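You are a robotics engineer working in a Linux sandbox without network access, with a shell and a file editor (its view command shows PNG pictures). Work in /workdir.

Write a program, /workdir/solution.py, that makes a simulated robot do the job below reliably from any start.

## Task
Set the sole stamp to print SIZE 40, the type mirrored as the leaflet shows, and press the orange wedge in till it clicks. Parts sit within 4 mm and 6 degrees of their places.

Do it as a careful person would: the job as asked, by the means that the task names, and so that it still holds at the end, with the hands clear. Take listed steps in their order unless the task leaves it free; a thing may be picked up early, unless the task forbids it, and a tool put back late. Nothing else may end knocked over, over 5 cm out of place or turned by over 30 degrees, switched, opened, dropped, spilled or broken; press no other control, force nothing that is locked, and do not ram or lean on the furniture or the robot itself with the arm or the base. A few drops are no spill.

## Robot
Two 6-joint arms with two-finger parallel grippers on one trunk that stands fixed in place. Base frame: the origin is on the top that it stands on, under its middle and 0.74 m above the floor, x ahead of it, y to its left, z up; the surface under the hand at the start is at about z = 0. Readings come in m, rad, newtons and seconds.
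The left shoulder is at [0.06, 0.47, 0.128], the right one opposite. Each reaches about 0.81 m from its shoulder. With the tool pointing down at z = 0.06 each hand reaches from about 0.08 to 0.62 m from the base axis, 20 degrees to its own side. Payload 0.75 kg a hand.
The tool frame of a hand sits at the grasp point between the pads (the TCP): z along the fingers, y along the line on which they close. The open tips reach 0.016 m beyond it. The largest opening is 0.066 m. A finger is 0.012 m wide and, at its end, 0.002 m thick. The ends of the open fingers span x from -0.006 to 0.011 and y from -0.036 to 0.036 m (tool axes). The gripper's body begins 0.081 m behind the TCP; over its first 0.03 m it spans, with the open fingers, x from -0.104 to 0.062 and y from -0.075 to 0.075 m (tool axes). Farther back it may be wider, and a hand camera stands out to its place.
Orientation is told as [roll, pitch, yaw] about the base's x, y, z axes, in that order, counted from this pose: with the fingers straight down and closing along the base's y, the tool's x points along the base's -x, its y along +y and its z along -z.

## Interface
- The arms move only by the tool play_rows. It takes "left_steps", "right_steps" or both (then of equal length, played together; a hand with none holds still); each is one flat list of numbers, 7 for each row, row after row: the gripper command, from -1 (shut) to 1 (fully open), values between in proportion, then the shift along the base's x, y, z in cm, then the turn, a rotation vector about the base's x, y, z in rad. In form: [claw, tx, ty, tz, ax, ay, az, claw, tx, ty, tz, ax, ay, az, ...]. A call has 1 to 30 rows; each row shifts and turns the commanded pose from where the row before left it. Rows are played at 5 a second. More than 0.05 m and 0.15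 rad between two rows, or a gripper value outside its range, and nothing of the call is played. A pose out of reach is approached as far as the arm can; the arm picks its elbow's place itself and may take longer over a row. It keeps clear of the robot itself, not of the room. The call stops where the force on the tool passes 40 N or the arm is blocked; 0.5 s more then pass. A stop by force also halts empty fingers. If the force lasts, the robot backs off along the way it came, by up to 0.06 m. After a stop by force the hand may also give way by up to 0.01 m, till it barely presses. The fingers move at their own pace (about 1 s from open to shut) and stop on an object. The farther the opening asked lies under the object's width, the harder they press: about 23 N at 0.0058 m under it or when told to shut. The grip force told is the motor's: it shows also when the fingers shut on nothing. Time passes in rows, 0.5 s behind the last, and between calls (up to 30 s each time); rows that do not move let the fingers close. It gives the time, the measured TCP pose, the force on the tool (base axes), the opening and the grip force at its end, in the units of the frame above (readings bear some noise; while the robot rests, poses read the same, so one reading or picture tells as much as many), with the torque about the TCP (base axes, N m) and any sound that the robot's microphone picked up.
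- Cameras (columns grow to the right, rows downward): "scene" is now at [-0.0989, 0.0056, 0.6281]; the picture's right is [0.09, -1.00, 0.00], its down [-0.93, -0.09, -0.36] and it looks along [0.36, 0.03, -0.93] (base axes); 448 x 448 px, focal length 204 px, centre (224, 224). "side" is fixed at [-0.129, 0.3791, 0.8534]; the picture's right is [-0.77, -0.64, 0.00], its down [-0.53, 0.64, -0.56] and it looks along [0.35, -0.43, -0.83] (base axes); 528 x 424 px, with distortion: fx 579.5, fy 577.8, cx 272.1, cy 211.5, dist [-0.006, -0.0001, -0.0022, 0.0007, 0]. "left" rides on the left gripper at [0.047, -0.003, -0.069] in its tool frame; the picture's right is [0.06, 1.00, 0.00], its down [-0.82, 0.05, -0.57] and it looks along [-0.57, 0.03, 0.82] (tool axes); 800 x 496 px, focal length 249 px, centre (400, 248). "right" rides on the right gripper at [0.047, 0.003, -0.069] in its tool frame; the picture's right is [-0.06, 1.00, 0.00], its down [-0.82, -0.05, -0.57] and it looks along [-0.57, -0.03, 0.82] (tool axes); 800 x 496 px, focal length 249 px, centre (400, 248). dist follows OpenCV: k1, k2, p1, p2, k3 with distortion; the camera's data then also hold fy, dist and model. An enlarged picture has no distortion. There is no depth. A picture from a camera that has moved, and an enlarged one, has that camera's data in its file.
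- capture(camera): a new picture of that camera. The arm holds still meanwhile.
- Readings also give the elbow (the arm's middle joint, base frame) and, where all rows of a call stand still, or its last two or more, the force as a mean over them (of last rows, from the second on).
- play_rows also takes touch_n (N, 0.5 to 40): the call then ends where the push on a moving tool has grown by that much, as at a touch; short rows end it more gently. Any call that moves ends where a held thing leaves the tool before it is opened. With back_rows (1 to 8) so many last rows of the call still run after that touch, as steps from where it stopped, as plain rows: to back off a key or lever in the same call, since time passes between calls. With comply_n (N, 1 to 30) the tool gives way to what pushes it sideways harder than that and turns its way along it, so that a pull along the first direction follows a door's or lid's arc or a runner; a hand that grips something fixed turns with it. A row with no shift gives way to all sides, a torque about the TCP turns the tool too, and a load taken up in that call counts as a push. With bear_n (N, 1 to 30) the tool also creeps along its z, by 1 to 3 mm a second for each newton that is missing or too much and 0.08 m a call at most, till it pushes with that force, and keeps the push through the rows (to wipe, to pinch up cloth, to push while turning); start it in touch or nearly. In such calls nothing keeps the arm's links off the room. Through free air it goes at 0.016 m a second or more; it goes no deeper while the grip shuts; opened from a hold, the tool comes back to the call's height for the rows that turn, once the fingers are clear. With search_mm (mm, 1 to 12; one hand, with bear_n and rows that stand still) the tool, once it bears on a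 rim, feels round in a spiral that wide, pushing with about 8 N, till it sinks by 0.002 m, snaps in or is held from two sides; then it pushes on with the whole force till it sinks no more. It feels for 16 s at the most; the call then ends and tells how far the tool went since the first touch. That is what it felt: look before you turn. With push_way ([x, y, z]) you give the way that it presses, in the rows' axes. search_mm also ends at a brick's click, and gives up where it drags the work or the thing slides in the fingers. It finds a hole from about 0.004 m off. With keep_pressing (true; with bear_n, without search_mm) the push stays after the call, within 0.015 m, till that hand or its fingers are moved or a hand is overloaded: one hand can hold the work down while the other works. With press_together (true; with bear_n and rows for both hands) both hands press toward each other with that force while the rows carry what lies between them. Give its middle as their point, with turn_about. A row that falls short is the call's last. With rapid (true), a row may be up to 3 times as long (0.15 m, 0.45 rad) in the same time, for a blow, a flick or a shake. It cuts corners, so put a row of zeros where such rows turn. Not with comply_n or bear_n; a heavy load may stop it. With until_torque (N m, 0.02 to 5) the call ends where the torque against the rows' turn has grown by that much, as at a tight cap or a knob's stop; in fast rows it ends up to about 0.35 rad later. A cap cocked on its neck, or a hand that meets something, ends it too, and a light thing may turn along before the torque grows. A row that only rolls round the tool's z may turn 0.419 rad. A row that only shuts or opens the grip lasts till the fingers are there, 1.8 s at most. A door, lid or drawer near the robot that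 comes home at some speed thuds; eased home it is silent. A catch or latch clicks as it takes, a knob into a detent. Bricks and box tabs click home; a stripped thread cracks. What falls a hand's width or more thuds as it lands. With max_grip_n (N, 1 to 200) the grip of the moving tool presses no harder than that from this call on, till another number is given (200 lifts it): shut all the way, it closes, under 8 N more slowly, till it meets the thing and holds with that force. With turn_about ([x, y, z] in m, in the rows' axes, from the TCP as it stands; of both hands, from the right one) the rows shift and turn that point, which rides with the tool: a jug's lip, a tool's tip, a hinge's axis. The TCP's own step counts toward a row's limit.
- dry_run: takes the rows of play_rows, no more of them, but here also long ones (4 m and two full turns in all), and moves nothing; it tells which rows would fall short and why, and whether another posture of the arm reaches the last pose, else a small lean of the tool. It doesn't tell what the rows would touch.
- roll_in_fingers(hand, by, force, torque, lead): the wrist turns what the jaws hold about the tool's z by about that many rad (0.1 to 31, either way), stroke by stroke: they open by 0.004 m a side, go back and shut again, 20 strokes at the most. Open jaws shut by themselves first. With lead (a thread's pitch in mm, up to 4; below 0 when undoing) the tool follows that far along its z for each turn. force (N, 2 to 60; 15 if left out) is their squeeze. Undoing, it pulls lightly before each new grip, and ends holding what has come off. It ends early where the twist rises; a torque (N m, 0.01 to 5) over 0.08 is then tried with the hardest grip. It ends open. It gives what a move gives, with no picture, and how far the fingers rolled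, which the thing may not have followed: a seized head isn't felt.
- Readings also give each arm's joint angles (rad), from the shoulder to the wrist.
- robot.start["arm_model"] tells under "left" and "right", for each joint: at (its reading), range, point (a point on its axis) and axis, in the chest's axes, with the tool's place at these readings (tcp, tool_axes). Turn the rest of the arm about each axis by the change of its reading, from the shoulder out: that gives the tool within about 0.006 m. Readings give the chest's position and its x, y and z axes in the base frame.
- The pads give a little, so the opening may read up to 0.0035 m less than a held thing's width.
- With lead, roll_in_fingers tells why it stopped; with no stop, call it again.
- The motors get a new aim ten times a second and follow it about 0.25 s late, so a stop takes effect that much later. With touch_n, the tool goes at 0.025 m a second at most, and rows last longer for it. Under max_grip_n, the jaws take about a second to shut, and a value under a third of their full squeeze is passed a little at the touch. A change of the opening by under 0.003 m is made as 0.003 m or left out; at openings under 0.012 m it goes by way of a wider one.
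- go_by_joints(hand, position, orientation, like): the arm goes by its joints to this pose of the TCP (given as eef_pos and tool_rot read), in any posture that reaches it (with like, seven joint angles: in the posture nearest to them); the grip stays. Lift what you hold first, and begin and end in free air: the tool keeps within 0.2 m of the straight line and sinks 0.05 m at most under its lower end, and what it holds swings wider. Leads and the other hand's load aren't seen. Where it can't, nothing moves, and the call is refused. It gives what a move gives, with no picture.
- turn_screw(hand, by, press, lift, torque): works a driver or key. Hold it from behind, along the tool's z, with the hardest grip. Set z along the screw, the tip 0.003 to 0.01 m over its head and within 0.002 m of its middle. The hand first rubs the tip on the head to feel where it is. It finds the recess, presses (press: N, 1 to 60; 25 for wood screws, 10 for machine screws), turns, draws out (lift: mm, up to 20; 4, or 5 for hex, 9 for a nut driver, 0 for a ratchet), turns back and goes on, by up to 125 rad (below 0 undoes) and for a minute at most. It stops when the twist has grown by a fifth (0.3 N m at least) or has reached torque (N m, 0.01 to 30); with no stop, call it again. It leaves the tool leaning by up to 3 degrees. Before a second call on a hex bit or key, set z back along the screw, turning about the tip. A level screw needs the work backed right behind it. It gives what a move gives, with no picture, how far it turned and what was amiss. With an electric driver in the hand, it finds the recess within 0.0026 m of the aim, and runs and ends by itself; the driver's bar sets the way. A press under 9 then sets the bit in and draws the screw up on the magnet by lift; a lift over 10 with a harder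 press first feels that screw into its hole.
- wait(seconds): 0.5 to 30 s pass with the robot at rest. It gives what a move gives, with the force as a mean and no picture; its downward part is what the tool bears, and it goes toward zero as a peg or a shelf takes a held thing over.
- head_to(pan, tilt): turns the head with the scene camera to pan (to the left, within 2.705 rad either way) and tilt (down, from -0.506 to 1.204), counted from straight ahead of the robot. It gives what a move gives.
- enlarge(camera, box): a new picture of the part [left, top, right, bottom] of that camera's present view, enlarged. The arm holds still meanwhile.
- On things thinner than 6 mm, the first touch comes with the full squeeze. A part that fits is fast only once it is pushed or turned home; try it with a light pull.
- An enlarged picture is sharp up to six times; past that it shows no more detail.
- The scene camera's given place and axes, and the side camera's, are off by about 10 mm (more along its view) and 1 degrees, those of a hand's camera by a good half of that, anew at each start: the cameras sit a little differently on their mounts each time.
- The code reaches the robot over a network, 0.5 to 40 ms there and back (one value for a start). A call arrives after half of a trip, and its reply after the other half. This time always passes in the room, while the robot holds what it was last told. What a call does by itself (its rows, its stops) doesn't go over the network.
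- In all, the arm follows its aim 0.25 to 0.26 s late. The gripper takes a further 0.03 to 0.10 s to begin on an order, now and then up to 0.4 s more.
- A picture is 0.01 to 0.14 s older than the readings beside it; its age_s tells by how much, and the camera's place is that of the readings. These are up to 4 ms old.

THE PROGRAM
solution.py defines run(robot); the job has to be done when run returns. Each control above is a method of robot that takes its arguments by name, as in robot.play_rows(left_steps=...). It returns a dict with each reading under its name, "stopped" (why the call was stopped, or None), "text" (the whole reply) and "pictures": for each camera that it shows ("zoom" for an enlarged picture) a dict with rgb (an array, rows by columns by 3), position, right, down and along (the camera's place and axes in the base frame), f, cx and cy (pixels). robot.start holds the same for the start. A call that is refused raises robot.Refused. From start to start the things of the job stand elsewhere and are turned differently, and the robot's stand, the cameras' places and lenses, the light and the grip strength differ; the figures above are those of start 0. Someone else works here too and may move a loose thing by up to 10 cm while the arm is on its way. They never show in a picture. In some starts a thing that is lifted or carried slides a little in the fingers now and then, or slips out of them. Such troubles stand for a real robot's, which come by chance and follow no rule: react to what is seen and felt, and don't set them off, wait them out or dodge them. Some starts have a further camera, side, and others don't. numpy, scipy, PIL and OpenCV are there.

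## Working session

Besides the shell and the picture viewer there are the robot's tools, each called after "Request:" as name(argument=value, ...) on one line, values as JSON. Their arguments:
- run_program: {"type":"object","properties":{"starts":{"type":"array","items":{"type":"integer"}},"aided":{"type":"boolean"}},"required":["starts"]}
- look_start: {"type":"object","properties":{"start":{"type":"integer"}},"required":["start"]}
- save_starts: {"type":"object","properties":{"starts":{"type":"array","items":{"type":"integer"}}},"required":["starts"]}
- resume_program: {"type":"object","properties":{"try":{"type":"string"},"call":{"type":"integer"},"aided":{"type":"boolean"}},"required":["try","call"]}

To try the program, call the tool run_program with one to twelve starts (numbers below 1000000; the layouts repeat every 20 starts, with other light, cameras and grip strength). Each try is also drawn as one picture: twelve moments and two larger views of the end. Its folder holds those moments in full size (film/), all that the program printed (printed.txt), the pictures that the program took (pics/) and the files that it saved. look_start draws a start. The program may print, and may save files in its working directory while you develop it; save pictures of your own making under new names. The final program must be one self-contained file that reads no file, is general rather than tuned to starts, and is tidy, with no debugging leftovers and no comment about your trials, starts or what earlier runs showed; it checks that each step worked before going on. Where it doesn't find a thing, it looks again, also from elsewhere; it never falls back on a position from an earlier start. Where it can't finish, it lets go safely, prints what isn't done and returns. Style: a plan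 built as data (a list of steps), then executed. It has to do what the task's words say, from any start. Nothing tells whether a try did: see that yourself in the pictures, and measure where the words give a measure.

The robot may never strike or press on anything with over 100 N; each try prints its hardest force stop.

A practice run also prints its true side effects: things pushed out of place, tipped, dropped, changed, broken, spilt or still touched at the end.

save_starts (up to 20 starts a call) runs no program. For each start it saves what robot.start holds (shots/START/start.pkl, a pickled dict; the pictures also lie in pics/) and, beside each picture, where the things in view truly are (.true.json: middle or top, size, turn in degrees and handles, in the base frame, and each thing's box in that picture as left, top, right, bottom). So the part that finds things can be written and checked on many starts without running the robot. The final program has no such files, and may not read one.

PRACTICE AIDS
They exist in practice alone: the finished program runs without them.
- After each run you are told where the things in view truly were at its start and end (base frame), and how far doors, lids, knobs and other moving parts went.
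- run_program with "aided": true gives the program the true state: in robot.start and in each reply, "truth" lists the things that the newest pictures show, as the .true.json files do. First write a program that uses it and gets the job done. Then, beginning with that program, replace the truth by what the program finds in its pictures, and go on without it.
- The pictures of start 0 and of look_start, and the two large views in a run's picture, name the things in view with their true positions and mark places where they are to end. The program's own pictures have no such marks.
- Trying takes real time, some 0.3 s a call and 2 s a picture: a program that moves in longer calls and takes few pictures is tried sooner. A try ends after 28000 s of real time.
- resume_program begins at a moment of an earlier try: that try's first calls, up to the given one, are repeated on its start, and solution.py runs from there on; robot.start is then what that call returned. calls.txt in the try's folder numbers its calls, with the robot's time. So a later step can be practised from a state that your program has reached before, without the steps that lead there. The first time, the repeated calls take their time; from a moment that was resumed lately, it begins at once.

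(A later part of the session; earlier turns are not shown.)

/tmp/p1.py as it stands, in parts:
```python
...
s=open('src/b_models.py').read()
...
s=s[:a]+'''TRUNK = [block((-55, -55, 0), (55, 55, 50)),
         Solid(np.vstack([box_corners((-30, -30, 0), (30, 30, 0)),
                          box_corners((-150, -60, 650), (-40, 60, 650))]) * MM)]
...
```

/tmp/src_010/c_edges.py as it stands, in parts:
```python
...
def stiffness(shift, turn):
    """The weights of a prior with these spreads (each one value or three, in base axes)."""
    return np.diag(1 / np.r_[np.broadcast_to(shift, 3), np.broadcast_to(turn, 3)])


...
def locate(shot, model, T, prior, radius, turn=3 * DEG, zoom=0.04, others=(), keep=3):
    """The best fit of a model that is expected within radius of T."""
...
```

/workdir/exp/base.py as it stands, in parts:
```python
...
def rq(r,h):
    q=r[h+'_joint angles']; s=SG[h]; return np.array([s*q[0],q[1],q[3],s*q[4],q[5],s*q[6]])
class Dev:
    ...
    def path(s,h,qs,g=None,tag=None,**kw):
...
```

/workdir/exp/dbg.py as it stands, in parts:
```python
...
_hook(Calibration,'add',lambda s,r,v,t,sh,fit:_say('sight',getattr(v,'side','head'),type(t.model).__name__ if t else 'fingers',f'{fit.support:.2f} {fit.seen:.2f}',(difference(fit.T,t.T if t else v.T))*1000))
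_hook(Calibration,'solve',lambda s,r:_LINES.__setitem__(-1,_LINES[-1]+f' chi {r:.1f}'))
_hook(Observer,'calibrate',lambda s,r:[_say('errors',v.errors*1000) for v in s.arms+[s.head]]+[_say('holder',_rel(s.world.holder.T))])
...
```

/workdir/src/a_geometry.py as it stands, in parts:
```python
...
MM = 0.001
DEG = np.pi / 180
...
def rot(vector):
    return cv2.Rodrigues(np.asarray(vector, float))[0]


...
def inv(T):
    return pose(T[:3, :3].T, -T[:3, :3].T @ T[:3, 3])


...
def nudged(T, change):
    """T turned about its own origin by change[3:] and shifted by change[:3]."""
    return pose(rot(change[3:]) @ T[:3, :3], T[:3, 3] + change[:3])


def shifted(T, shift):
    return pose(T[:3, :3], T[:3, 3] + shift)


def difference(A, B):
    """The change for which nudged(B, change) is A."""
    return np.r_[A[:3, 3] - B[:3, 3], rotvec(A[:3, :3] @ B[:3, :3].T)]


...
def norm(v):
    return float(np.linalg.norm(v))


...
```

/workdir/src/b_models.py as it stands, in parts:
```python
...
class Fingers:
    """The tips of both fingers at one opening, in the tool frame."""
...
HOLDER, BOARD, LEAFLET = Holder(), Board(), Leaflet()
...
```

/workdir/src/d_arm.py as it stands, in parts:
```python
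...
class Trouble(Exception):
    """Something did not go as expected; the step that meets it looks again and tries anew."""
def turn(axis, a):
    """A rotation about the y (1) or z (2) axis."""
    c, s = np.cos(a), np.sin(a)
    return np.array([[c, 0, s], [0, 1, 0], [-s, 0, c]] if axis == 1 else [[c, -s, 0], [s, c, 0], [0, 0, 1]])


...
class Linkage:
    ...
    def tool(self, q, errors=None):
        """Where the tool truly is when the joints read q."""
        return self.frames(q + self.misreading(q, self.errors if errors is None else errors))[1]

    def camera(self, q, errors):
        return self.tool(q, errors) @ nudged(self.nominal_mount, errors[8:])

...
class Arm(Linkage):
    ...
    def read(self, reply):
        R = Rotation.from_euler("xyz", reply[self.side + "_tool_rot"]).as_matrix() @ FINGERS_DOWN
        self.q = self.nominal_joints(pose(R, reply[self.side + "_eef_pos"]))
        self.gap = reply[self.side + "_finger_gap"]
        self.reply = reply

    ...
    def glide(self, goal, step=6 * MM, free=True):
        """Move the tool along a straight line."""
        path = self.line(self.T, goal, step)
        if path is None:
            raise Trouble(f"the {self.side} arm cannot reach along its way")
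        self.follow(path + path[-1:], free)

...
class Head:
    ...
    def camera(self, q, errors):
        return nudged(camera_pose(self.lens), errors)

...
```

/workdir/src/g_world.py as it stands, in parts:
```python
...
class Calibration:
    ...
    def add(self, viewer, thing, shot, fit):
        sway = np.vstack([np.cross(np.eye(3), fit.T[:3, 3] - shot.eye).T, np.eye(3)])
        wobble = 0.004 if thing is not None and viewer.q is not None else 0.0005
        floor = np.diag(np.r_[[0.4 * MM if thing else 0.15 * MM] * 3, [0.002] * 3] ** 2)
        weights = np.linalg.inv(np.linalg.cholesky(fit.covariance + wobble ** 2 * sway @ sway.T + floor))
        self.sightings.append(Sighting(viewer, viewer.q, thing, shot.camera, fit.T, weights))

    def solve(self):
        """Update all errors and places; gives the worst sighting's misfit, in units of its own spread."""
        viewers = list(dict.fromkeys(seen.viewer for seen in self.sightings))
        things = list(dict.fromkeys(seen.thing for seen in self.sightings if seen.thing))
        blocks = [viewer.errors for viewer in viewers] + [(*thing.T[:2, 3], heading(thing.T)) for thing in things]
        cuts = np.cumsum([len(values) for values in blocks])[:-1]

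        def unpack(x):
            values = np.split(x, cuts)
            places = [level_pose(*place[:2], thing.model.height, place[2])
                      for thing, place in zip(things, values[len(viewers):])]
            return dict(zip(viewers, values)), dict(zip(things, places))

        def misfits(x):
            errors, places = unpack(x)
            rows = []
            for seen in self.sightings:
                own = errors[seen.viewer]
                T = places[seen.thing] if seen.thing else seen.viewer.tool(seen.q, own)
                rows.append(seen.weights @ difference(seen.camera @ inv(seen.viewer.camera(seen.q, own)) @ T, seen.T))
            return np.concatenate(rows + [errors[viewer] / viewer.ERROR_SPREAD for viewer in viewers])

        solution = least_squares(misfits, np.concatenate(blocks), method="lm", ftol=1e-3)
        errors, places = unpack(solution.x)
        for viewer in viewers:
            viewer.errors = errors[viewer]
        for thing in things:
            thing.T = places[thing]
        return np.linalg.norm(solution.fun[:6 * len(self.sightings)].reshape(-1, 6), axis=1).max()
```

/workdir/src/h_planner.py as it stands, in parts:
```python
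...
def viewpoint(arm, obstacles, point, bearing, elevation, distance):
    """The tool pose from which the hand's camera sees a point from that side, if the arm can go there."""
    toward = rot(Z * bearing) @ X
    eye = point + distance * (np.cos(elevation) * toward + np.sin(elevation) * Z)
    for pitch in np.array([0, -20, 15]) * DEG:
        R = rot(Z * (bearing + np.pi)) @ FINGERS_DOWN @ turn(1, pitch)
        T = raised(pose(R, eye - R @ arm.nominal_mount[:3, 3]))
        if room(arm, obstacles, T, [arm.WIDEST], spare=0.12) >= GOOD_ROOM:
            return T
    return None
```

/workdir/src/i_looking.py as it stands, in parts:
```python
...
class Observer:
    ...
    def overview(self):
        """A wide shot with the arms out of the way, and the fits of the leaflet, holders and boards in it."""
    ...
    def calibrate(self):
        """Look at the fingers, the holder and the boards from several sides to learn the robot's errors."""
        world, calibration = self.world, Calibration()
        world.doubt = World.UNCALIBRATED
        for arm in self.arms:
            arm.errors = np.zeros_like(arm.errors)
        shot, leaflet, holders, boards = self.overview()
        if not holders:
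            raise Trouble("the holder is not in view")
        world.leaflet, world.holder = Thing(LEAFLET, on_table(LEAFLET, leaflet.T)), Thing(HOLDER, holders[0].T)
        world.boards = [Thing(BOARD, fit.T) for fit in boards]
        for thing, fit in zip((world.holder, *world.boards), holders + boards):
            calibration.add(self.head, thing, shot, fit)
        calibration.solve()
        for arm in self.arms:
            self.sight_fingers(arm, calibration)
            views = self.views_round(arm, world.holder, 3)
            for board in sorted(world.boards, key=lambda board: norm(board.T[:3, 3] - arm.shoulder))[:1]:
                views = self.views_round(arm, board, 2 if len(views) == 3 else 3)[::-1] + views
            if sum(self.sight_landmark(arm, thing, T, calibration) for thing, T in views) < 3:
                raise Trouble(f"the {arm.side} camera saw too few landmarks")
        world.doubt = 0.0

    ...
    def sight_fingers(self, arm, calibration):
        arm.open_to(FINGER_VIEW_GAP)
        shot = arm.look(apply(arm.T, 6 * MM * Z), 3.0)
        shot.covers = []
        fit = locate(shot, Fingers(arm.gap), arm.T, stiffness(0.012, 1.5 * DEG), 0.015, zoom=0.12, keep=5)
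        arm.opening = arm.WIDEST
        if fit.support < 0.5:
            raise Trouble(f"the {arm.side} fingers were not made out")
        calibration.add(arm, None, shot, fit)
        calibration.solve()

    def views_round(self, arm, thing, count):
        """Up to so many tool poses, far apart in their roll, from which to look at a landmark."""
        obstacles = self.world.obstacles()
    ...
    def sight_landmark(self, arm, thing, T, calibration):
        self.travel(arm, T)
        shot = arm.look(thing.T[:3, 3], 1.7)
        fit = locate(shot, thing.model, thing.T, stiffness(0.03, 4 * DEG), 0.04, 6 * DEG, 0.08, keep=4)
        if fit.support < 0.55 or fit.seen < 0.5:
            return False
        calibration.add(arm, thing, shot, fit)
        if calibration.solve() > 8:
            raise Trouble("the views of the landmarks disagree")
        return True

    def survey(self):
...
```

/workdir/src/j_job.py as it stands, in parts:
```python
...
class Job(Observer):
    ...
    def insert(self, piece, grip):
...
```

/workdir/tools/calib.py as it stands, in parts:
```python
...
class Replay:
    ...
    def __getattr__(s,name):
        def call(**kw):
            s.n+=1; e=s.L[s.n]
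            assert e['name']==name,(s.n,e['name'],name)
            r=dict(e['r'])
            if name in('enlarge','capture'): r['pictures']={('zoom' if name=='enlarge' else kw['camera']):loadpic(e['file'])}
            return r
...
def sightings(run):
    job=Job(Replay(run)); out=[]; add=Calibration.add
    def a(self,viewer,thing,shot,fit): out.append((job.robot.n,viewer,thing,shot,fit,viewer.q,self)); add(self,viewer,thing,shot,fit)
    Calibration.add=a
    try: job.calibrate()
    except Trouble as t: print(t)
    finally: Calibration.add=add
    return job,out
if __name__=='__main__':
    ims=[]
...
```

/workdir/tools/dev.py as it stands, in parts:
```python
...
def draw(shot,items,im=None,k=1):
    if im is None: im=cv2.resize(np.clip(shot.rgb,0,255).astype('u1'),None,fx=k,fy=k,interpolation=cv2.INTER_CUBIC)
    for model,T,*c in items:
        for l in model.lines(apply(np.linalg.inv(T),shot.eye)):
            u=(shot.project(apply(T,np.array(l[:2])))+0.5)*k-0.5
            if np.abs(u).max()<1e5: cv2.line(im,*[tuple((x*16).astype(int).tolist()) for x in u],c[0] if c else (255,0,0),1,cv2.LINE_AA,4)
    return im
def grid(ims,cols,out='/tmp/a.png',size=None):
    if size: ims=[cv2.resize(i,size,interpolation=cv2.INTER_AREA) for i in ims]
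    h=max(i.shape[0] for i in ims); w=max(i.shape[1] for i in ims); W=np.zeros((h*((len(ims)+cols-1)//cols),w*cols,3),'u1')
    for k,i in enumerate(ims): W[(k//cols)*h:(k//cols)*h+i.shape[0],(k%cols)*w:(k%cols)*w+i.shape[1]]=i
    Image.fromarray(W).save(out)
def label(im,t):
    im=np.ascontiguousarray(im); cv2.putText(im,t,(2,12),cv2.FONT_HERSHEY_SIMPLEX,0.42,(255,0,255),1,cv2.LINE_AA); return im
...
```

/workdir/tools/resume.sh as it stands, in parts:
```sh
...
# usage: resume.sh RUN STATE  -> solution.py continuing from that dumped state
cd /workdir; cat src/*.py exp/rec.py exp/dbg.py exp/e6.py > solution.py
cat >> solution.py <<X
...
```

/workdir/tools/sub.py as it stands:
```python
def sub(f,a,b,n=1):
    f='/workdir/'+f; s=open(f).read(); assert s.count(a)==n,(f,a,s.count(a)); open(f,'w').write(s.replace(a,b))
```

View /tmp/a.png

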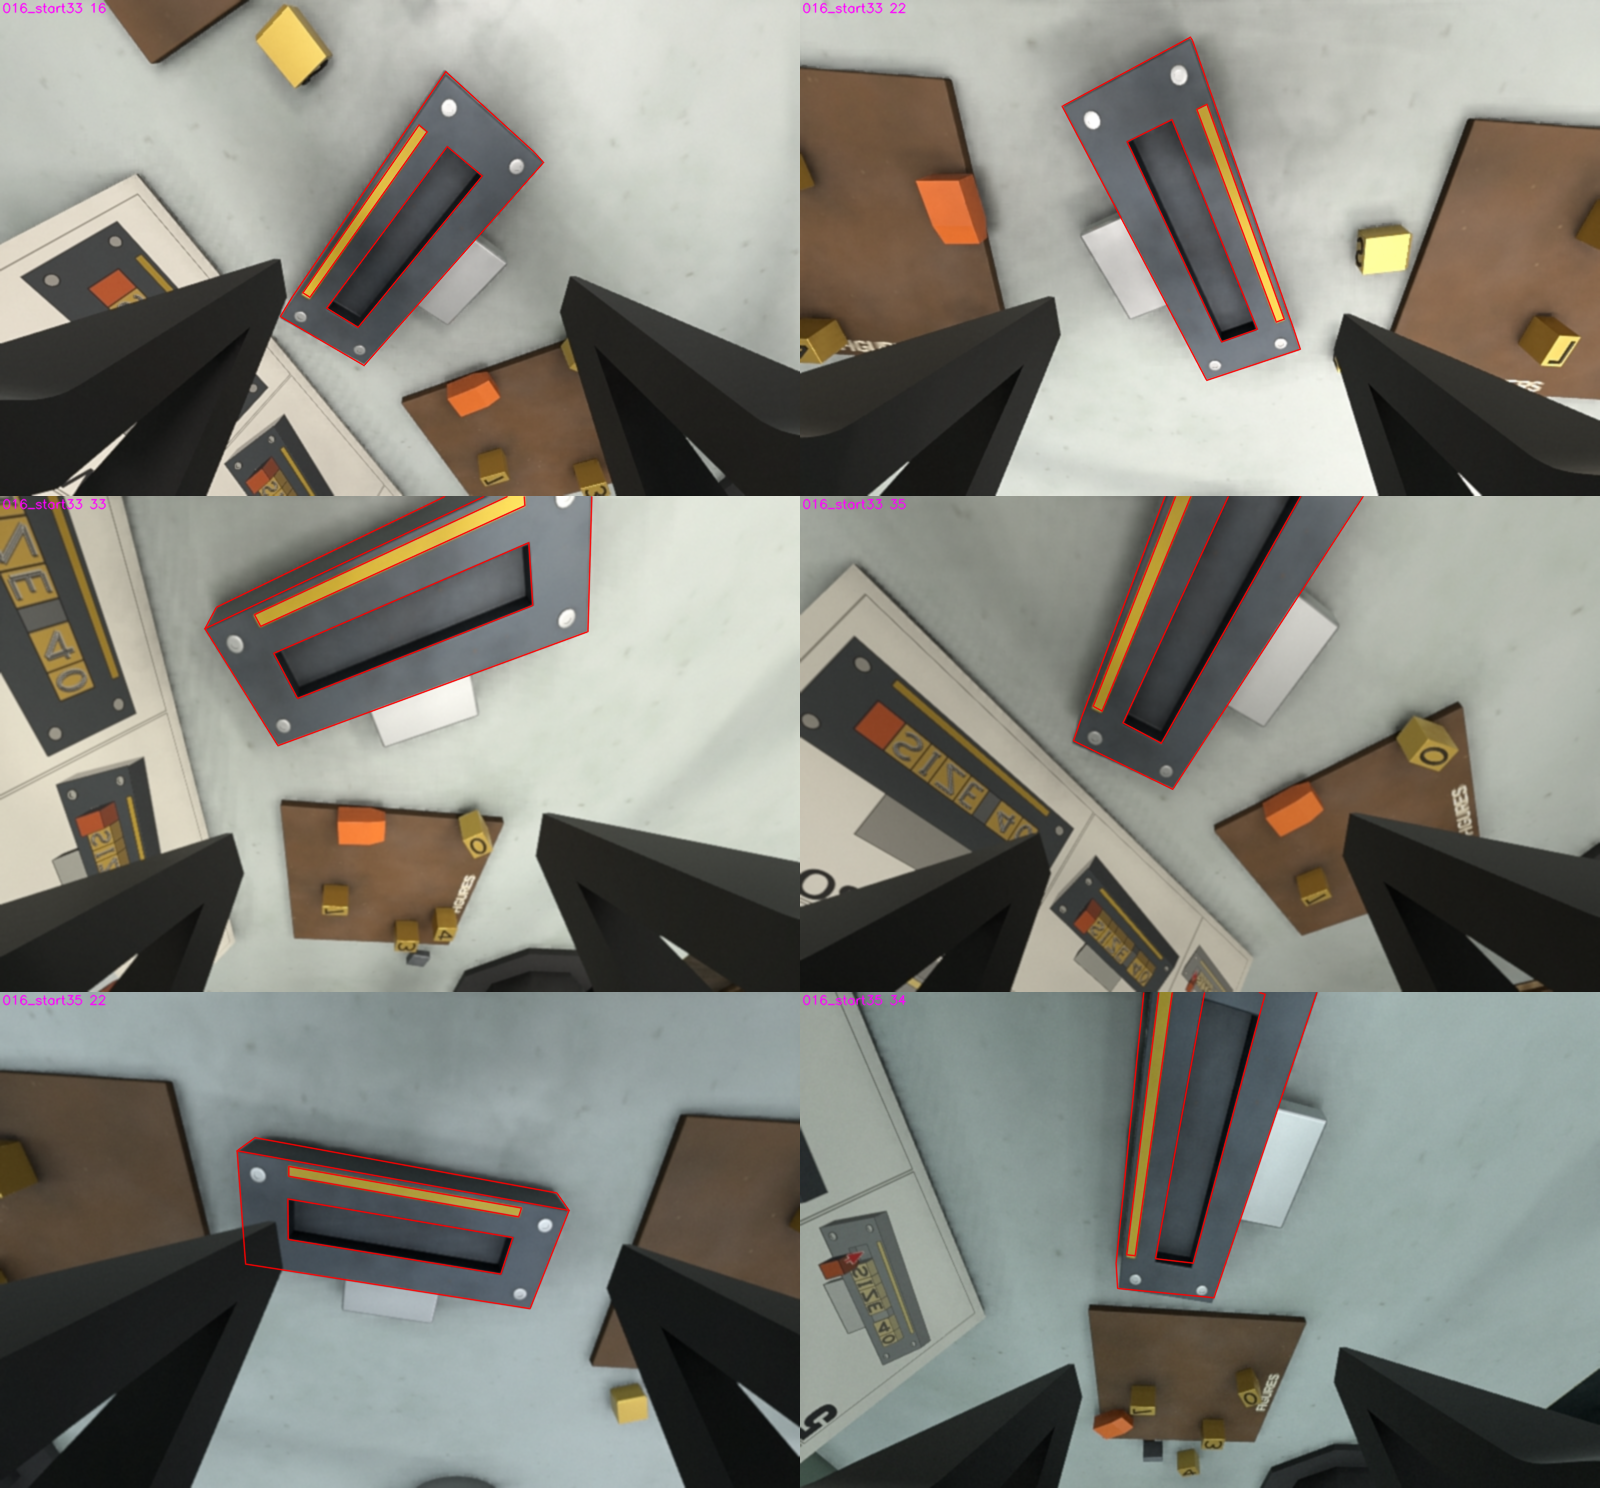

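```bash
cd /workdir && cat > /tmp/c1.py <<'E'
exec(open('/workdir/tools/calib.py').read().split("if __name__")[0])
import pickle
data={}
for run in sorted(glob.glob('runs/016_*')+glob.glob('runs/013_*')):
    try: job,out=sightings(run)
    except AssertionError as e: print(run,'replay',e); continue
    cal=out[-1][-1]; L=job.robot.L
    rows=[]
    for (n,v,t,sh,fit,q,_),seen in zip(out,cal.sightings):
        if q is None: continue
        tr=L[n]['r']['truth']
        rows.append(dict(n=n,side=v.side,q=q,thing=None if t is None else ('H' if t.model is HOLDER else 'B%d'%job.world.boards.index(t)),place=None if t is None else t.T,rel=inv(sh.camera)@fit.T,camera=sh.camera,T=fit.T,cov=fit.covariance,support=fit.support,seen=fit.seen,W=seen.weights,mount=v.nominal_mount,shoulder=v.shoulder,errors=v.errors,qread=L[n]['state'][v.side+'_joint angles'],qprev=L[n-1]['state'][v.side+'_joint angles'] if 'state' in L[n-1] else None))
    data[run]=rows
    res=[]
    for seen in cal.sightings:
        own=seen.viewer.errors; T=seen.thing.T if seen.thing else seen.viewer.tool(seen.q,own)
        d=difference(seen.camera @ inv(seen.viewer.camera(seen.q, own)) @ T, seen.T); res.append((norm(seen.weights@d),d))
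    print(run,np.array([r[0] for r in res]))
    if '33' in run:
        for r in res: print('    ',r[1]*1000)
    for a in job.arms: print('   ',a.errors*1000)
pickle.dump(data,open('/tmp/cal.pkl','wb'))
E
python3 /tmp/c1.py
```

```text
runs/013_start23 [1.2 2.3 1.9 1.  0.9 0.9 2.2 1.  1.1 1.1 0.9 1.5 1.6 1.1 2.7]
    [  3.3   1.8  -2.7  -0.8 -12.3  58.6   4.3  -0.7   4.5  -1.9  -2.7   2.   -1.5 -15. ]
    [ 10.4   3.3  -6.2 -48.1  -3.9 -50.2   2.5  -1.7   8.3   0.6 -11.5   4.9  -5.9   3.8]
runs/013_start25 [1.2 1.3 0.8 1.3 0.9 1.  0.8 1.  2.9 1.1 0.2 1.2 1.2 0.9 1.1]
    [-17.3   1.5   1.   60.3  -7.9 -23.4   4.9   0.5  -4.6   4.4  -0.8 -15.2   1.9  -5.5]
    [-8.7  0.4 -6.4 31.9 -2.6 11.3 -2.7 -2.2  1.9 -8.1  9.2  1.6 -7.8  6.9]
runs/013_start27 [1.  0.8 1.5 1.  0.9 0.8 1.6 1.1 1.5 1.2 0.6 0.7 0.7 1.1 4. ]
    [-21.2  -0.3  -2.8  40.9 -18.7  13.5   3.   -0.5   2.5   0.3  -7.2  -2.2  -9.2  -3.4]
    [-14.9  -1.8   0.8  30.3  14.3 -47.2  -3.3   0.   -1.1  -3.5   4.6   4.1  -4.1  10.1]
runs/013_start28 [0.7 1.6 0.6 1.2 0.7 0.6 1.1 1.5 1.3 1.  0.5 0.6 1.8 4.  1.2]
    [-27.6   5.3  -9.   71.6 -28.1  41.3  -2.3  -2.5   4.8  -2.4  -8.4   6.1  -1.5  -9.1]
    [ 13.3   3.6  -8.1 -37.5 -22.7   1.7   1.5  -2.5   2.1  -2.1   3.2  11.9  -6.5  -0.5]
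runs/016_start29 [1.4 1.  1.7 1.3 0.8 1.2 5.1 0.9 1.5 1.2 0.7 1.  1.7 2.1 1.9]
    [-20.9  -3.2   1.5  16.9 -24.1  31.3  -3.5   0.4   7.6   3.3   2.8  -4.2   0.   -3. ]
    [ -0.2   0.6  -1.9 -20.7  34.5 -13.5  -3.6  -1.   -4.1  -0.4   5.2   6.8  -6.1   4.3]
runs/016_start30 [1.  0.9 1.4 1.  1.  1.6 2.6 0.9 1.4 1.1 1.5 1.  1.1 1.2 1.8]
    [ 18.   -6.7  -0.4 -44.  -17.4  31.2   5.1   0.1   2.6  -0.9   3.4   9.4 -13.3   0.3]
    [-30.9 -10.9  -0.5  73.9  -5.4  10.6  11.6  -0.1  -1.8   1.8   0.4  -1.3   2.2   6.4]
runs/016_start32 [0.2 1.4 1.1 1.1 0.8 0.4 1.7 1.2 1.2 1.1 0.8 0.5 0.8 1.6 0.5]
    [ -4.3   1.8  -2.9   3.5 -27.6 -24.3   1.4  -0.4  -6.7  -2.9  14.   -9.    0.9  -1.7]
    [-13.9  -3.9  -4.9  22.8  -8.3  75.6   3.4  -1.1   4.2   1.3  -2.4   1.3  -6.   10.3]
the views of the landmarks disagree
runs/016_start33 [2.  1.2 1.8 1.5 1.3 1.1 5.3 0.8 1.6 1.3 2.4 2.1 3.7 8.4]
     [-2.6 -0.9  4.9 -5.7 18.  -2.9]
     [-0.3  0.4 -0.2  4.8 -1.8  3.9]
     [ -0.1   0.4   0.4 -14.1  -4.1  -4.8]
     [-0.1 -0.   0.   4.  -1.5  1.6]
     [-0.5  0.5  0.2  8.4  1.1 -1.2]
     [ 0.4  0.3  0.4  4.3  0.1 -0.5]
     [  0.6  -0.3   1.5 -32.5   1.4   4.5]
     [ 0.1  0.2 -0.4  0.6  1.9 -0.5]
     [ 0.   0.1 -0.6  3.4 -3.2 -0.7]
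     [-0.  -0.  -0.   2.4 -2.6  0.3]
     [ 0.2  1.1 -0.9 10.1  2.  -0.5]
     [-1.3  0.3  0.5  6.1 10.2 -1.2]
     [ 1.4  0.1 -0.5  1.8 13.5  3.6]
     [ -0.5  -1.4   1.4 -38.3 -19.8   0.4]
    [-20.6   4.2  -4.3  38.1 -33.8 -67.6  -9.3  -1.4   7.3   0.6  -1.4   4.1   2.4  -4. ]
    [ -0.4   0.2   1.9  -5.7   6.2 -14.  -10.3  -0.3  -3.2  -0.4   0.3   5.5   0.5   8.2]
runs/016_start34 [2.5 3.  2.4 1.4 1.1 0.7 2.1 2.2 2.1 1.1 1.  1.6 6.4 3.  1.7]
    [  1.   -4.5  -0.7 -31.  -52.  -24.   -2.   -0.8  -1.5  -5.   -4.8  -0.3   6.  -16.3]
    [-16.8  -6.7   4.   22.   -6.5 -11.4  -1.2   1.    5.   -2.8  -3.9 -12.5   5.8  13.1]
the views of the landmarks disagree
runs/016_start35 [ 1.9  2.2  0.8  1.4  1.5  0.7  1.9  1.   1.9  3.3  2.2  3.2 10.8]
    [-12.2  -2.7   1.5  38.   35.4  73.2  -4.8   0.3  -5.4  -4.8  10.2  10.4   0.5  -6.2]
    [-16.4 -12.1  -8.7  39.3  32.8  33.9  21.4  -2.5  11.5  -3.9  -8.9  -6.9  -6.2   6.7]
runs/016_start36 [1.3 2.5 2.3 0.8 0.8 0.9 1.6 1.2 1.4 0.7 1.2 1.1 2.9 2.5 1.1]
    [ 21.8 -10.8   2.3 -53.8  -3.7  21.2  15.7   1.8  -1.4  -2.1   2.9 -11.   -8.7  -2.1]
    [-17.9  -9.9  -1.3  37.3   2.9  28.7  -3.3  -0.2  -5.4   0.1   9.   -3.1   4.3  -4.9]
runs/016_start37 [1.8 1.2 1.6 1.4 0.9 0.8 1.3 1.7 1.2 1.2 0.8 0.6 1.8 1.1 1.2]
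    [ 15.1  -3.5   0.4 -19.3  31.6  13.3  -1.1   0.3   3.1   3.4  -0.6  -7.    2.1  -3.5]
    [ 25.3  -3.   -0.2 -24.6 -25.9  10.8  -0.1  -0.1  -0.6  -3.1  13.2   8.1   6.7   3.6]
runs/016_start38 [2.  2.8 2.9 1.2 0.8 1.  1.6 2.  1.3 1.4 1.1 0.8 0.6 1.3 1.4]
    [  4.9  -2.4  -2.8 -49.1 -19.3  -8.7   3.8  -1.1  -0.7   2.3  -2.5  -0.3   2.8   0.7]
    [-21.3  -9.3   7.8  25.7  31.5  17.5  -4.    2.3   4.    0.2 -15.1   8.5   0.6   2.3]
runs/016_start39 [1.8 1.3 2.7 5.2 3.5 5.  5.  4.8 3.4 0.7 0.9 2.6 2.6 1.4 2.2]
    [   2.     3.5  -44.4   -6.5   34.1 -165.2   -0.4  -12.8  -17.1    4.4   25.     3.8    7.6   71.1]
    [  6.    6.8  -6.1 -64.9  23.5  62.5  16.9  -1.7  -2.6   6.    4.4  17.7  -0.7   4.2]
runs/016_start40 [0.8 1.8 1.  1.2 0.9 0.7 2.8 1.4 1.7 1.4 0.9 0.9 2.  2.  1.2]
    [  9.3  -3.9   1.4  12.2  42.8  43.9   1.1   0.3 -14.4   1.4  14.3  -4.   -2.8  -9.7]
    [  0.6  -4.7  -0.8  34.4  -8.  -47.7  14.5  -0.4  -3.7  -4.7   4.7  -0.4  -4.5   9. ]
runs/016_start44 [1.2 1.  1.2 1.  0.5 1.1 1.9 0.6 1.  0.5 1.  0.6 1.1 2.  1.5]
    [  8.5  -6.    0.2 -34.8 -10.1  -5.7   4.1   0.2  -2.7  -3.5   2.3 -12.1   2.2  -7. ]
    [-35.4  -7.2  -1.7  66.4  33.8   4.7   7.4  -0.7  -5.7   4.3  -8.7   2.6  -6.   -1.4]
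```

```bash
cd /workdir && head -22 runs/016_start39/trace.txt | cut -c1-170; grep -h "fingers [01]" runs/01[036]*/trace.txt | sort -k5 -n | head -5;  cat > /tmp/c2.py <<'E'
exec(open('/workdir/tools/calib.py').read().split("if __name__")[0])
job,out=sightings('runs/016_start39'); ims=[]
for n,v,t,sh,fit,q,cal in out:
    if q is not None and v.side=='left': ims.append(label(draw(sh,[(t.model if t else Fingers(0.0429),fit.T)]),f'{n}'))
grid(ims,2)
E
python3 /tmp/c2.py
```

```text
[5] sight head Holder 0.92 1.00 [0. 0. 0. 0. 0. 0.]
[5] sight head Board 0.81 1.00 [0. 0. 0. 0. 0. 0.]
[5] sight head Board 0.77 1.00 [0. 0. 0. 0. 0. 0.] chi 1.4
[6]   gap 42.9 asked 43 force 0.1
[7] sight left fingers 0.58 0.72 [-17.   -2.5  25.5  12.7 -13.7  81.2] chi 2.0
[10] sight left Board 0.86 0.80 [  -1.4    8.9  -13.7   35.    -4.5 -206.5] chi 2.3
[14] sight left Board 0.90 0.81 [ -2.2   0.5  -1.8 -46.9  -2.7  -0.8] chi 3.9
[16] sight left Holder 0.83 1.00 [ 11.6   2.7   3.2 -15.8   2.9  -2.6] chi 5.0
[19] sight left Holder 0.96 1.00 [ 2.8 -2.1  0.4 12.9 17.6 -9.3] chi 4.7
[22] sight left Holder 0.91 1.00 [ -2.4   0.4   0.   16.4 -10.3  -4.1] chi 5.2
[23]   gap 42.9 asked 43 force 0.0
[24] sight right fingers 0.98 0.98 [-2.5 -4.7  4.2 18.3 -0.6  4.3] chi 5.2
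[28] sight right Board 0.90 0.74 [-13.   14.3   1.3  62.9  40.1  47.3] chi 5.2
[32] sight right Board 0.91 0.89 [ 0.7 -0.1 -0.9  7.5  4.4  2.3] chi 5.2
[34] sight right Holder 0.95 0.85 [-5.5 -2.1  0.9  6.8 -8.6  0.7] chi 5.2
[36] sight right Holder 0.80 0.96 [-0.1  0.8  0.8 -0.4  4.5 -0.4] chi 5.2
[38] sight right Holder 0.81 0.90 [-0.5 -0.2  0.2 13.6 -6.   2.3] chi 5.2
[38] SEARCH 0
[44]   survey Z [ 209.9 -203.3   21. ] up[0 0 1] lean0.0 hd9.1 Z:z+1=0.88 Z:z-1=0.44 S:z+1=0.40 True ERR[-1.1 -1.3  0. ] tilt 0/0
[44]   survey S [ 262.  -214.2   21. ] up[0 0 1] lean0.0 hd101.1 S:z+1=0.91 S:z+1=0.91 S:y+1=0.46 True ERR[-1.  -2.2  0. ] tilt 0/0
[44]   survey R [ 326.9 -173.1   21. ] up[0 0 1] lean0.0 hd-91.0 R:z+1=0.85 R:z+1=0.84 R:y+1=0.46 True ERR[-0.1 -3.1  0. ] tilt 0/0
[44]   survey I [ 325.4 -134.    21. ] up[0 0 1] lean0.0 hd28.3 I:z+1=0.87 I:z+1=0.86 7:z+1=0.54 True ERR[ 0.4 -3.   0. ] tilt 0/0
[7] sight left fingers 0.58 0.72 [-17.   -2.5  25.5  12.7 -13.7  81.2] chi 2.0
[22] sight right fingers 0.97 1.00 [ 5.8  4.2 -7.9  5.8  4.5 -2.6] chi 2.3
[24] sight right fingers 0.97 1.00 [-6.2 -4.2 -9.   3.9  6.1 -1.2] chi 1.6
[7] sight left fingers 0.97 0.89 [-14.4  -1.8  14.3  -6.5   3.5 -10.4] chi 1.8
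[7] sight left fingers 0.97 0.93 [-5.2  5.1 10.4  6.7 -0.1 -7.8] chi 1.0
```

View /tmp/a.png

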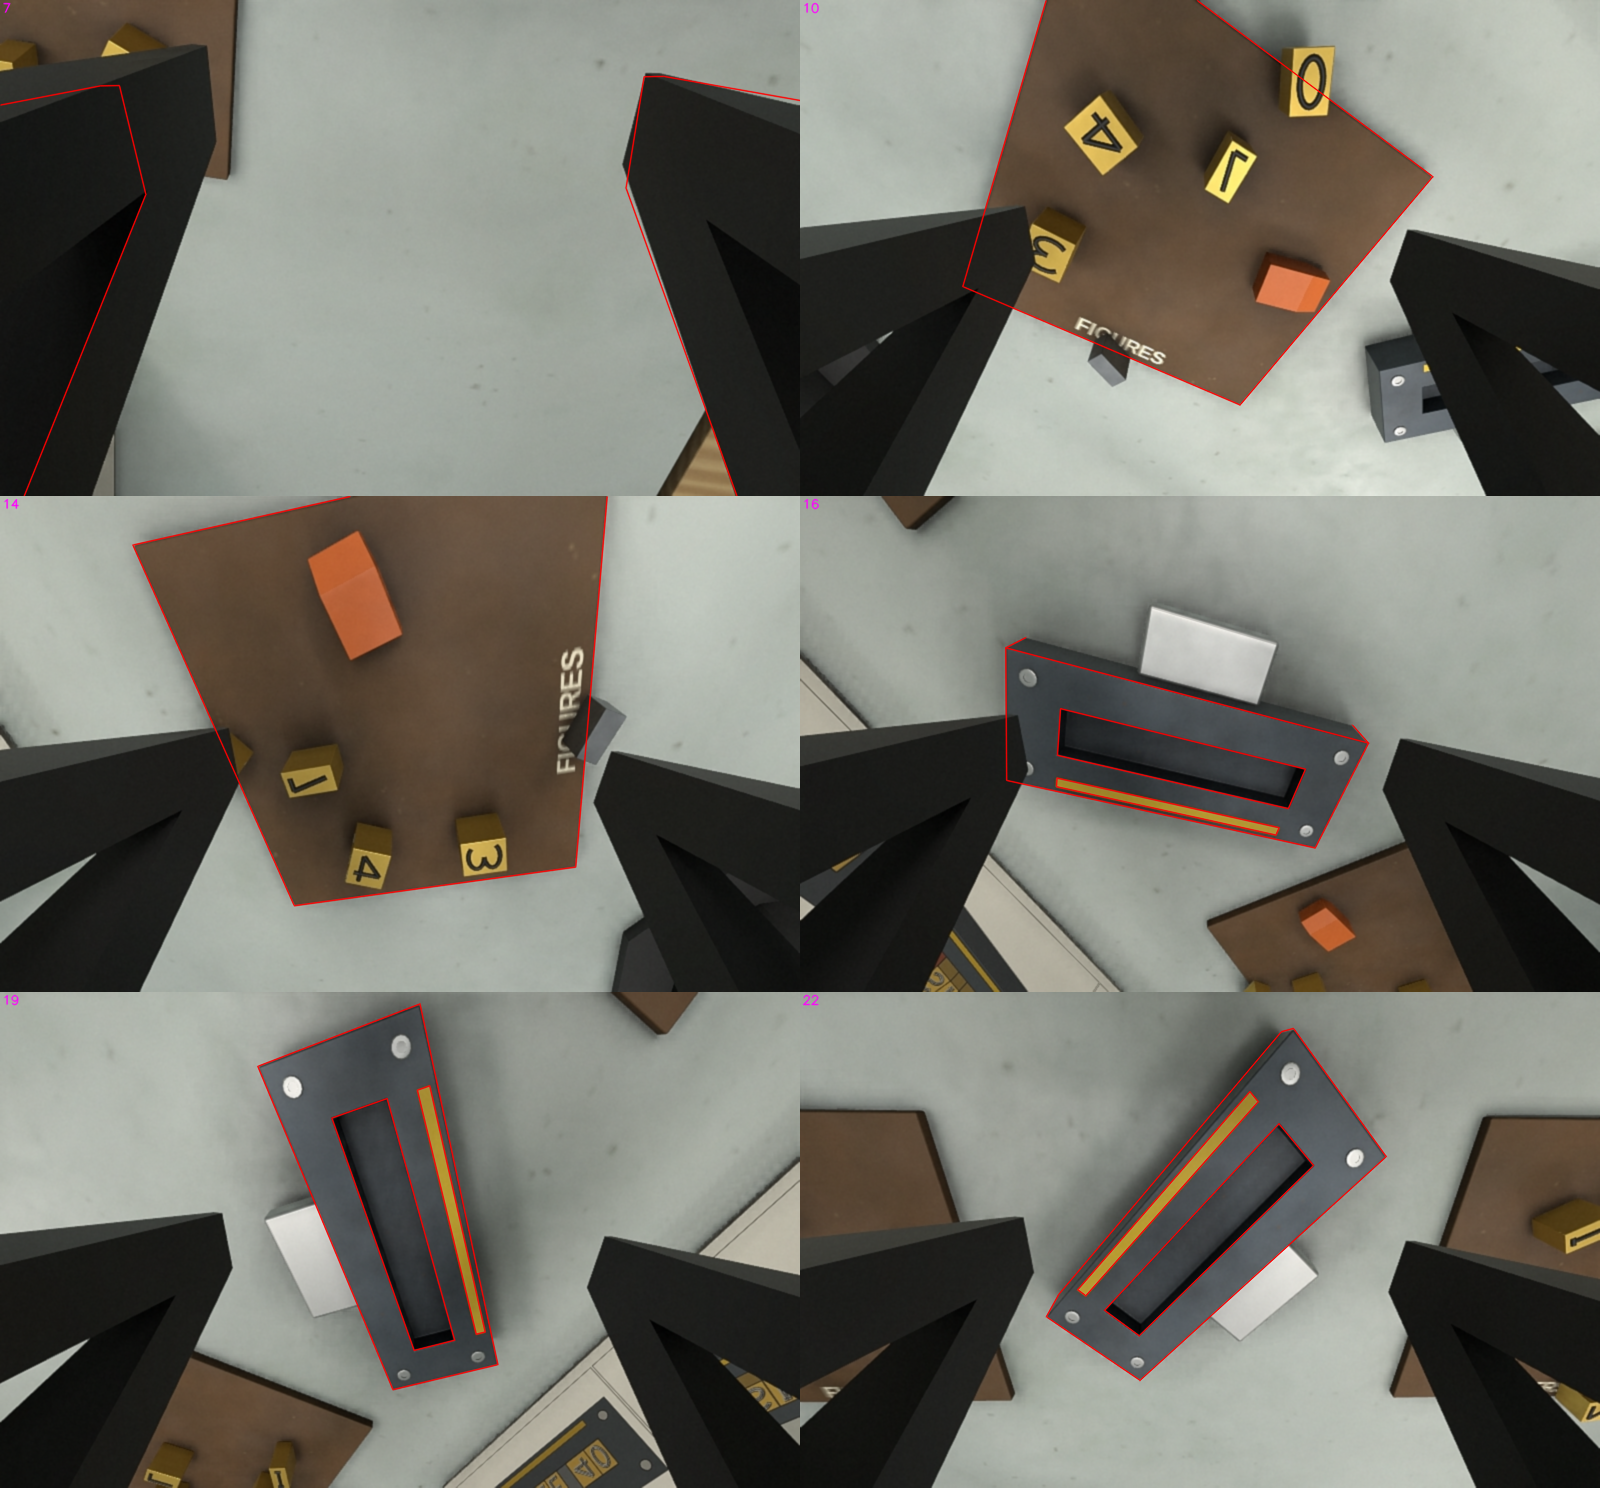

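```bash
cd /workdir && python3 - <<'E'
import sys; sys.path.insert(0,'tools')
from sub import sub
sub('src/i_looking.py','''        fit = locate(shot, Fingers(arm.gap), arm.T, stiffness(0.012, 1.5 * DEG), 0.015, zoom=0.12, keep=5)
        arm.opening = arm.WIDEST
        if fit.support < 0.5:
            raise Trouble(f"the {arm.side} fingers were not made out")
''','''        arm.opening = arm.WIDEST
        starts = (shifted(arm.T, farther * MM * shot.camera[:3, 2]) for farther in (0, 14, -14, 26, -24))
        fits = (locate(shot, Fingers(arm.gap), T, stiffness(0.012, 1.5 * DEG), 0.02, 0, 0.08, keep=5) for T in starts)
        fit = next((fit for fit in fits if fit.support > 0.82), None)
        if fit is None:
            arm.glide(nudged(arm.T, np.r_[0.05, 0, 0, 0.4 * Z]))
            raise Trouble(f"the {arm.side} fingers were not made out")
''')
sub('src/i_looking.py','''        shot, leaflet, holders, boards = self.overview()
        if not holders:''','''        shot, leaflet, holders, boards = self.overview()
        if not holders:''')
sub('src/i_looking.py','''            if sum(self.sight_landmark(arm, thing, T, calibration) for thing, T in views) < 3:
                raise Trouble(f"the {arm.side} camera saw too few landmarks")
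''','''            for thing, T in views:
                self.sight_landmark(arm, thing, T, calibration)
            calibration.drop_outliers()
            if sum(seen.viewer is arm for seen in calibration.sightings) < 4:
                raise Trouble(f"the {arm.side} camera has too few views of the landmarks that agree")
''')
sub('src/i_looking.py','''        if fit.support < 0.55 or fit.seen < 0.5:
            return False
        calibration.add(arm, thing, shot, fit)
        if calibration.solve() > 8:
            raise Trouble("the views of the landmarks disagree")
        return True
''','''        if fit.support > 0.55 and fit.seen > 0.5:
            calibration.add(arm, thing, shot, fit)
            calibration.solve()
''')
sub('src/g_world.py','''        floor = np.diag(np.r_[[0.4 * MM if thing else 0.15 * MM] * 3, [0.002] * 3] ** 2)
''','''        floor = np.diag(np.r_[[0.4 * MM] * 3, 0.008, 0.008, 0.002] if thing else [0.15 * MM] * 3 + [0.002] * 3) ** 2
''')
sub('src/g_world.py','''        """Update all errors and places; gives the worst sighting's misfit, in units of its own spread."""''','''        """Update all errors and places; gives each sighting's misfit, in units of its own spread."""''')
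sub('src/g_world.py','''.reshape(-1, 6), axis=1).max()''','''.reshape(-1, 6), axis=1)

    def drop_outliers(self):
        while (misfits := self.solve()).max() > 4.5:
            if self.sightings.pop(misfits.argmax()).thing is None:
                raise Trouble("the views of the landmarks and of the fingers disagree")''')
sub('src/h_planner.py','''    toward = rot(Z * bearing) @ X
    eye = point + distance * (np.cos(elevation) * toward + np.sin(elevation) * Z)
    for pitch in np.array([0, -20, 15]) * DEG:
        R =''','''    for pitch, lower in np.array([(0, 0), (-20, 12), (15, 0)]) * DEG:
        eye = point + distance * rot(Z * bearing) @ turn(1, lower - elevation) @ X
        R =''')
sub('exp/dbg.py',"""f' chi {r:.1f}'""","""f' chi {r.max():.1f}/{len(r)}'""")
sub('tools/calib.py','''            s.n+=1; e=s.L[s.n]
            assert e['name']==name,(s.n,e['name'],name)
''','''            if name=='play_rows':
                m=s.n
                while s.L[m+1]['name']=='play_rows': m+=1
                while s.L[m]['name']!='play_rows': m-=1
                return dict(s.L[m]['r'])
            s.n+=1
            while s.L[s.n]['name']=='play_rows': s.n+=1
            e=s.L[s.n]
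            assert e['name']==name,(s.n,e['name'],name)
''')
E
cat > /tmp/c1.py <<'E'
exec(open('/workdir/tools/calib.py').read().split("if __name__")[0])
import time
for run in sorted(glob.glob('runs/016_*')+glob.glob('runs/013_*')):
    t0=time.time()
    try: job,out=sightings(run)
    except AssertionError as e: print(run,'replay',e); continue
    cal=out[-1][-1]
    print(run,len(out),[round(o[4].support,2) for o in out if o[2] is None],cal.solve(),round(time.time()-t0))
    if run[-2:] in('33','35','39'):
        for a in job.arms: print('   ',a.errors*1000)
E
python3 /tmp/c1.py
```

```text
runs/013_start23 15 [0.99, 0.98] [0.8 1.7 1.4 0.8 0.8 0.6 1.8 0.9 1.  0.9 0.8 1.  1.3 0.8 2.1] 21
runs/013_start25 15 [0.99, 0.99] [1.  1.1 0.7 1.  0.8 0.7 0.8 0.8 2.2 0.8 0.3 1.  0.9 0.8 0.8] 20
runs/013_start27 15 [0.99, 0.98] [0.9 0.8 1.2 0.8 0.7 0.8 1.4 0.9 1.3 0.8 0.6 0.7 0.6 1.3 3.5] 20
runs/013_start28 15 [0.97, 0.99] [0.6 1.3 0.5 1.1 0.7 0.7 0.9 1.3 1.2 0.9 0.4 0.5 1.7 3.6 1.2] 21
runs/016_start29 15 [0.97, 0.99] [0.9 0.7 1.5 0.9 0.8 0.7 3.3 0.7 1.  0.9 0.8 0.9 1.6 1.8 1.6] 22
runs/016_start30 15 [0.99, 0.99] [0.8 0.8 1.3 0.8 0.6 1.3 2.  0.9 1.3 0.7 1.2 0.9 0.8 1.1 1.4] 24
runs/016_start32 15 [0.98, 0.99] [0.2 1.2 1.  1.  0.6 0.4 1.4 1.  1.1 0.9 0.7 0.4 0.8 1.5 0.5] 21
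runs/016_start33 14 [0.98, 0.98] [1.5 0.7 1.4 1.1 0.8 0.7 4.  1.  1.4 0.4 0.5 0.7 1.1] 19
    [-18.    0.3  -2.1  39.6 -33.7 -66.6  -5.1  -0.5   7.4   0.5  -1.4   3.4   1.9  -4.3]
    [ -9.7  -0.5  -1.6   4.5   2.4 -23.5  -0.3  -0.5  -2.9  -0.8   0.5   2.1  -2.4   7.3]
runs/016_start34 15 [0.99, 0.98] [1.9 2.6 1.7 1.2 0.8 0.7 1.8 1.9 1.9 0.3 0.7 0.8 1.5 1.1] 21
the right camera has too few views of the landmarks that agree
runs/016_start35 13 [0.97, 0.98] [0.8 0.8 0.7 1.  1.1 0.4 1.5 1.  1.3 0.4 0.8 1. ] 19
    [-4.4 -2.7  1.5 39.9 35.7 77.7 -5.   0.3 -5.3 -4.8 10.3  9.2  0.3 -6.5]
    [-7.  -3.8 -8.4 19.2 28.4 29.6 -0.9 -2.5 11.4 -2.8 -9.   2.4 -4.6 10.9]
runs/016_start36 15 [0.97, 0.99] [0.9 2.  1.8 0.9 0.6 0.9 1.5 1.1 1.2 0.7 1.  1.  2.2 2.  0.8] 22
runs/016_start37 15 [0.97, 0.98] [1.5 1.2 1.4 1.  0.9 0.6 1.2 1.5 0.9 1.1 0.7 0.7 0.9 0.7 0.9] 21
runs/016_start38 15 [0.98, 0.98] [1.6 2.1 2.  0.9 0.7 1.  1.2 1.6 1.1 0.9 0.8 0.7 0.5 1.2 1.2] 20
runs/016_start39 15 [0.95, 0.98] [1.  1.1 1.5 0.8 0.9 0.7 1.  1.  0.7 0.6 0.9 1.9 1.6 1.4 1.1] 21
    [  -4.7    4.3   -5.7   -5.9   -5.2 -108.1    1.6   -1.3  -14.5   -2.8   12.8  -13.1   -2.5   -7.2]
    [  8.3   6.1  -4.2 -60.3  26.1  54.3  15.   -1.1  -2.5   5.9   4.4  17.3  -0.7   4. ]
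runs/016_start40 15 [0.97, 0.99] [0.7 1.6 1.  0.9 0.7 0.6 2.3 1.2 1.5 1.  0.9 0.7 1.8 1.8 1.1] 18
runs/016_start44 15 [0.98, 0.97] [0.9 0.9 1.  0.9 0.6 0.9 1.6 0.7 0.8 0.5 0.9 0.5 0.9 1.7 1.4] 17
```

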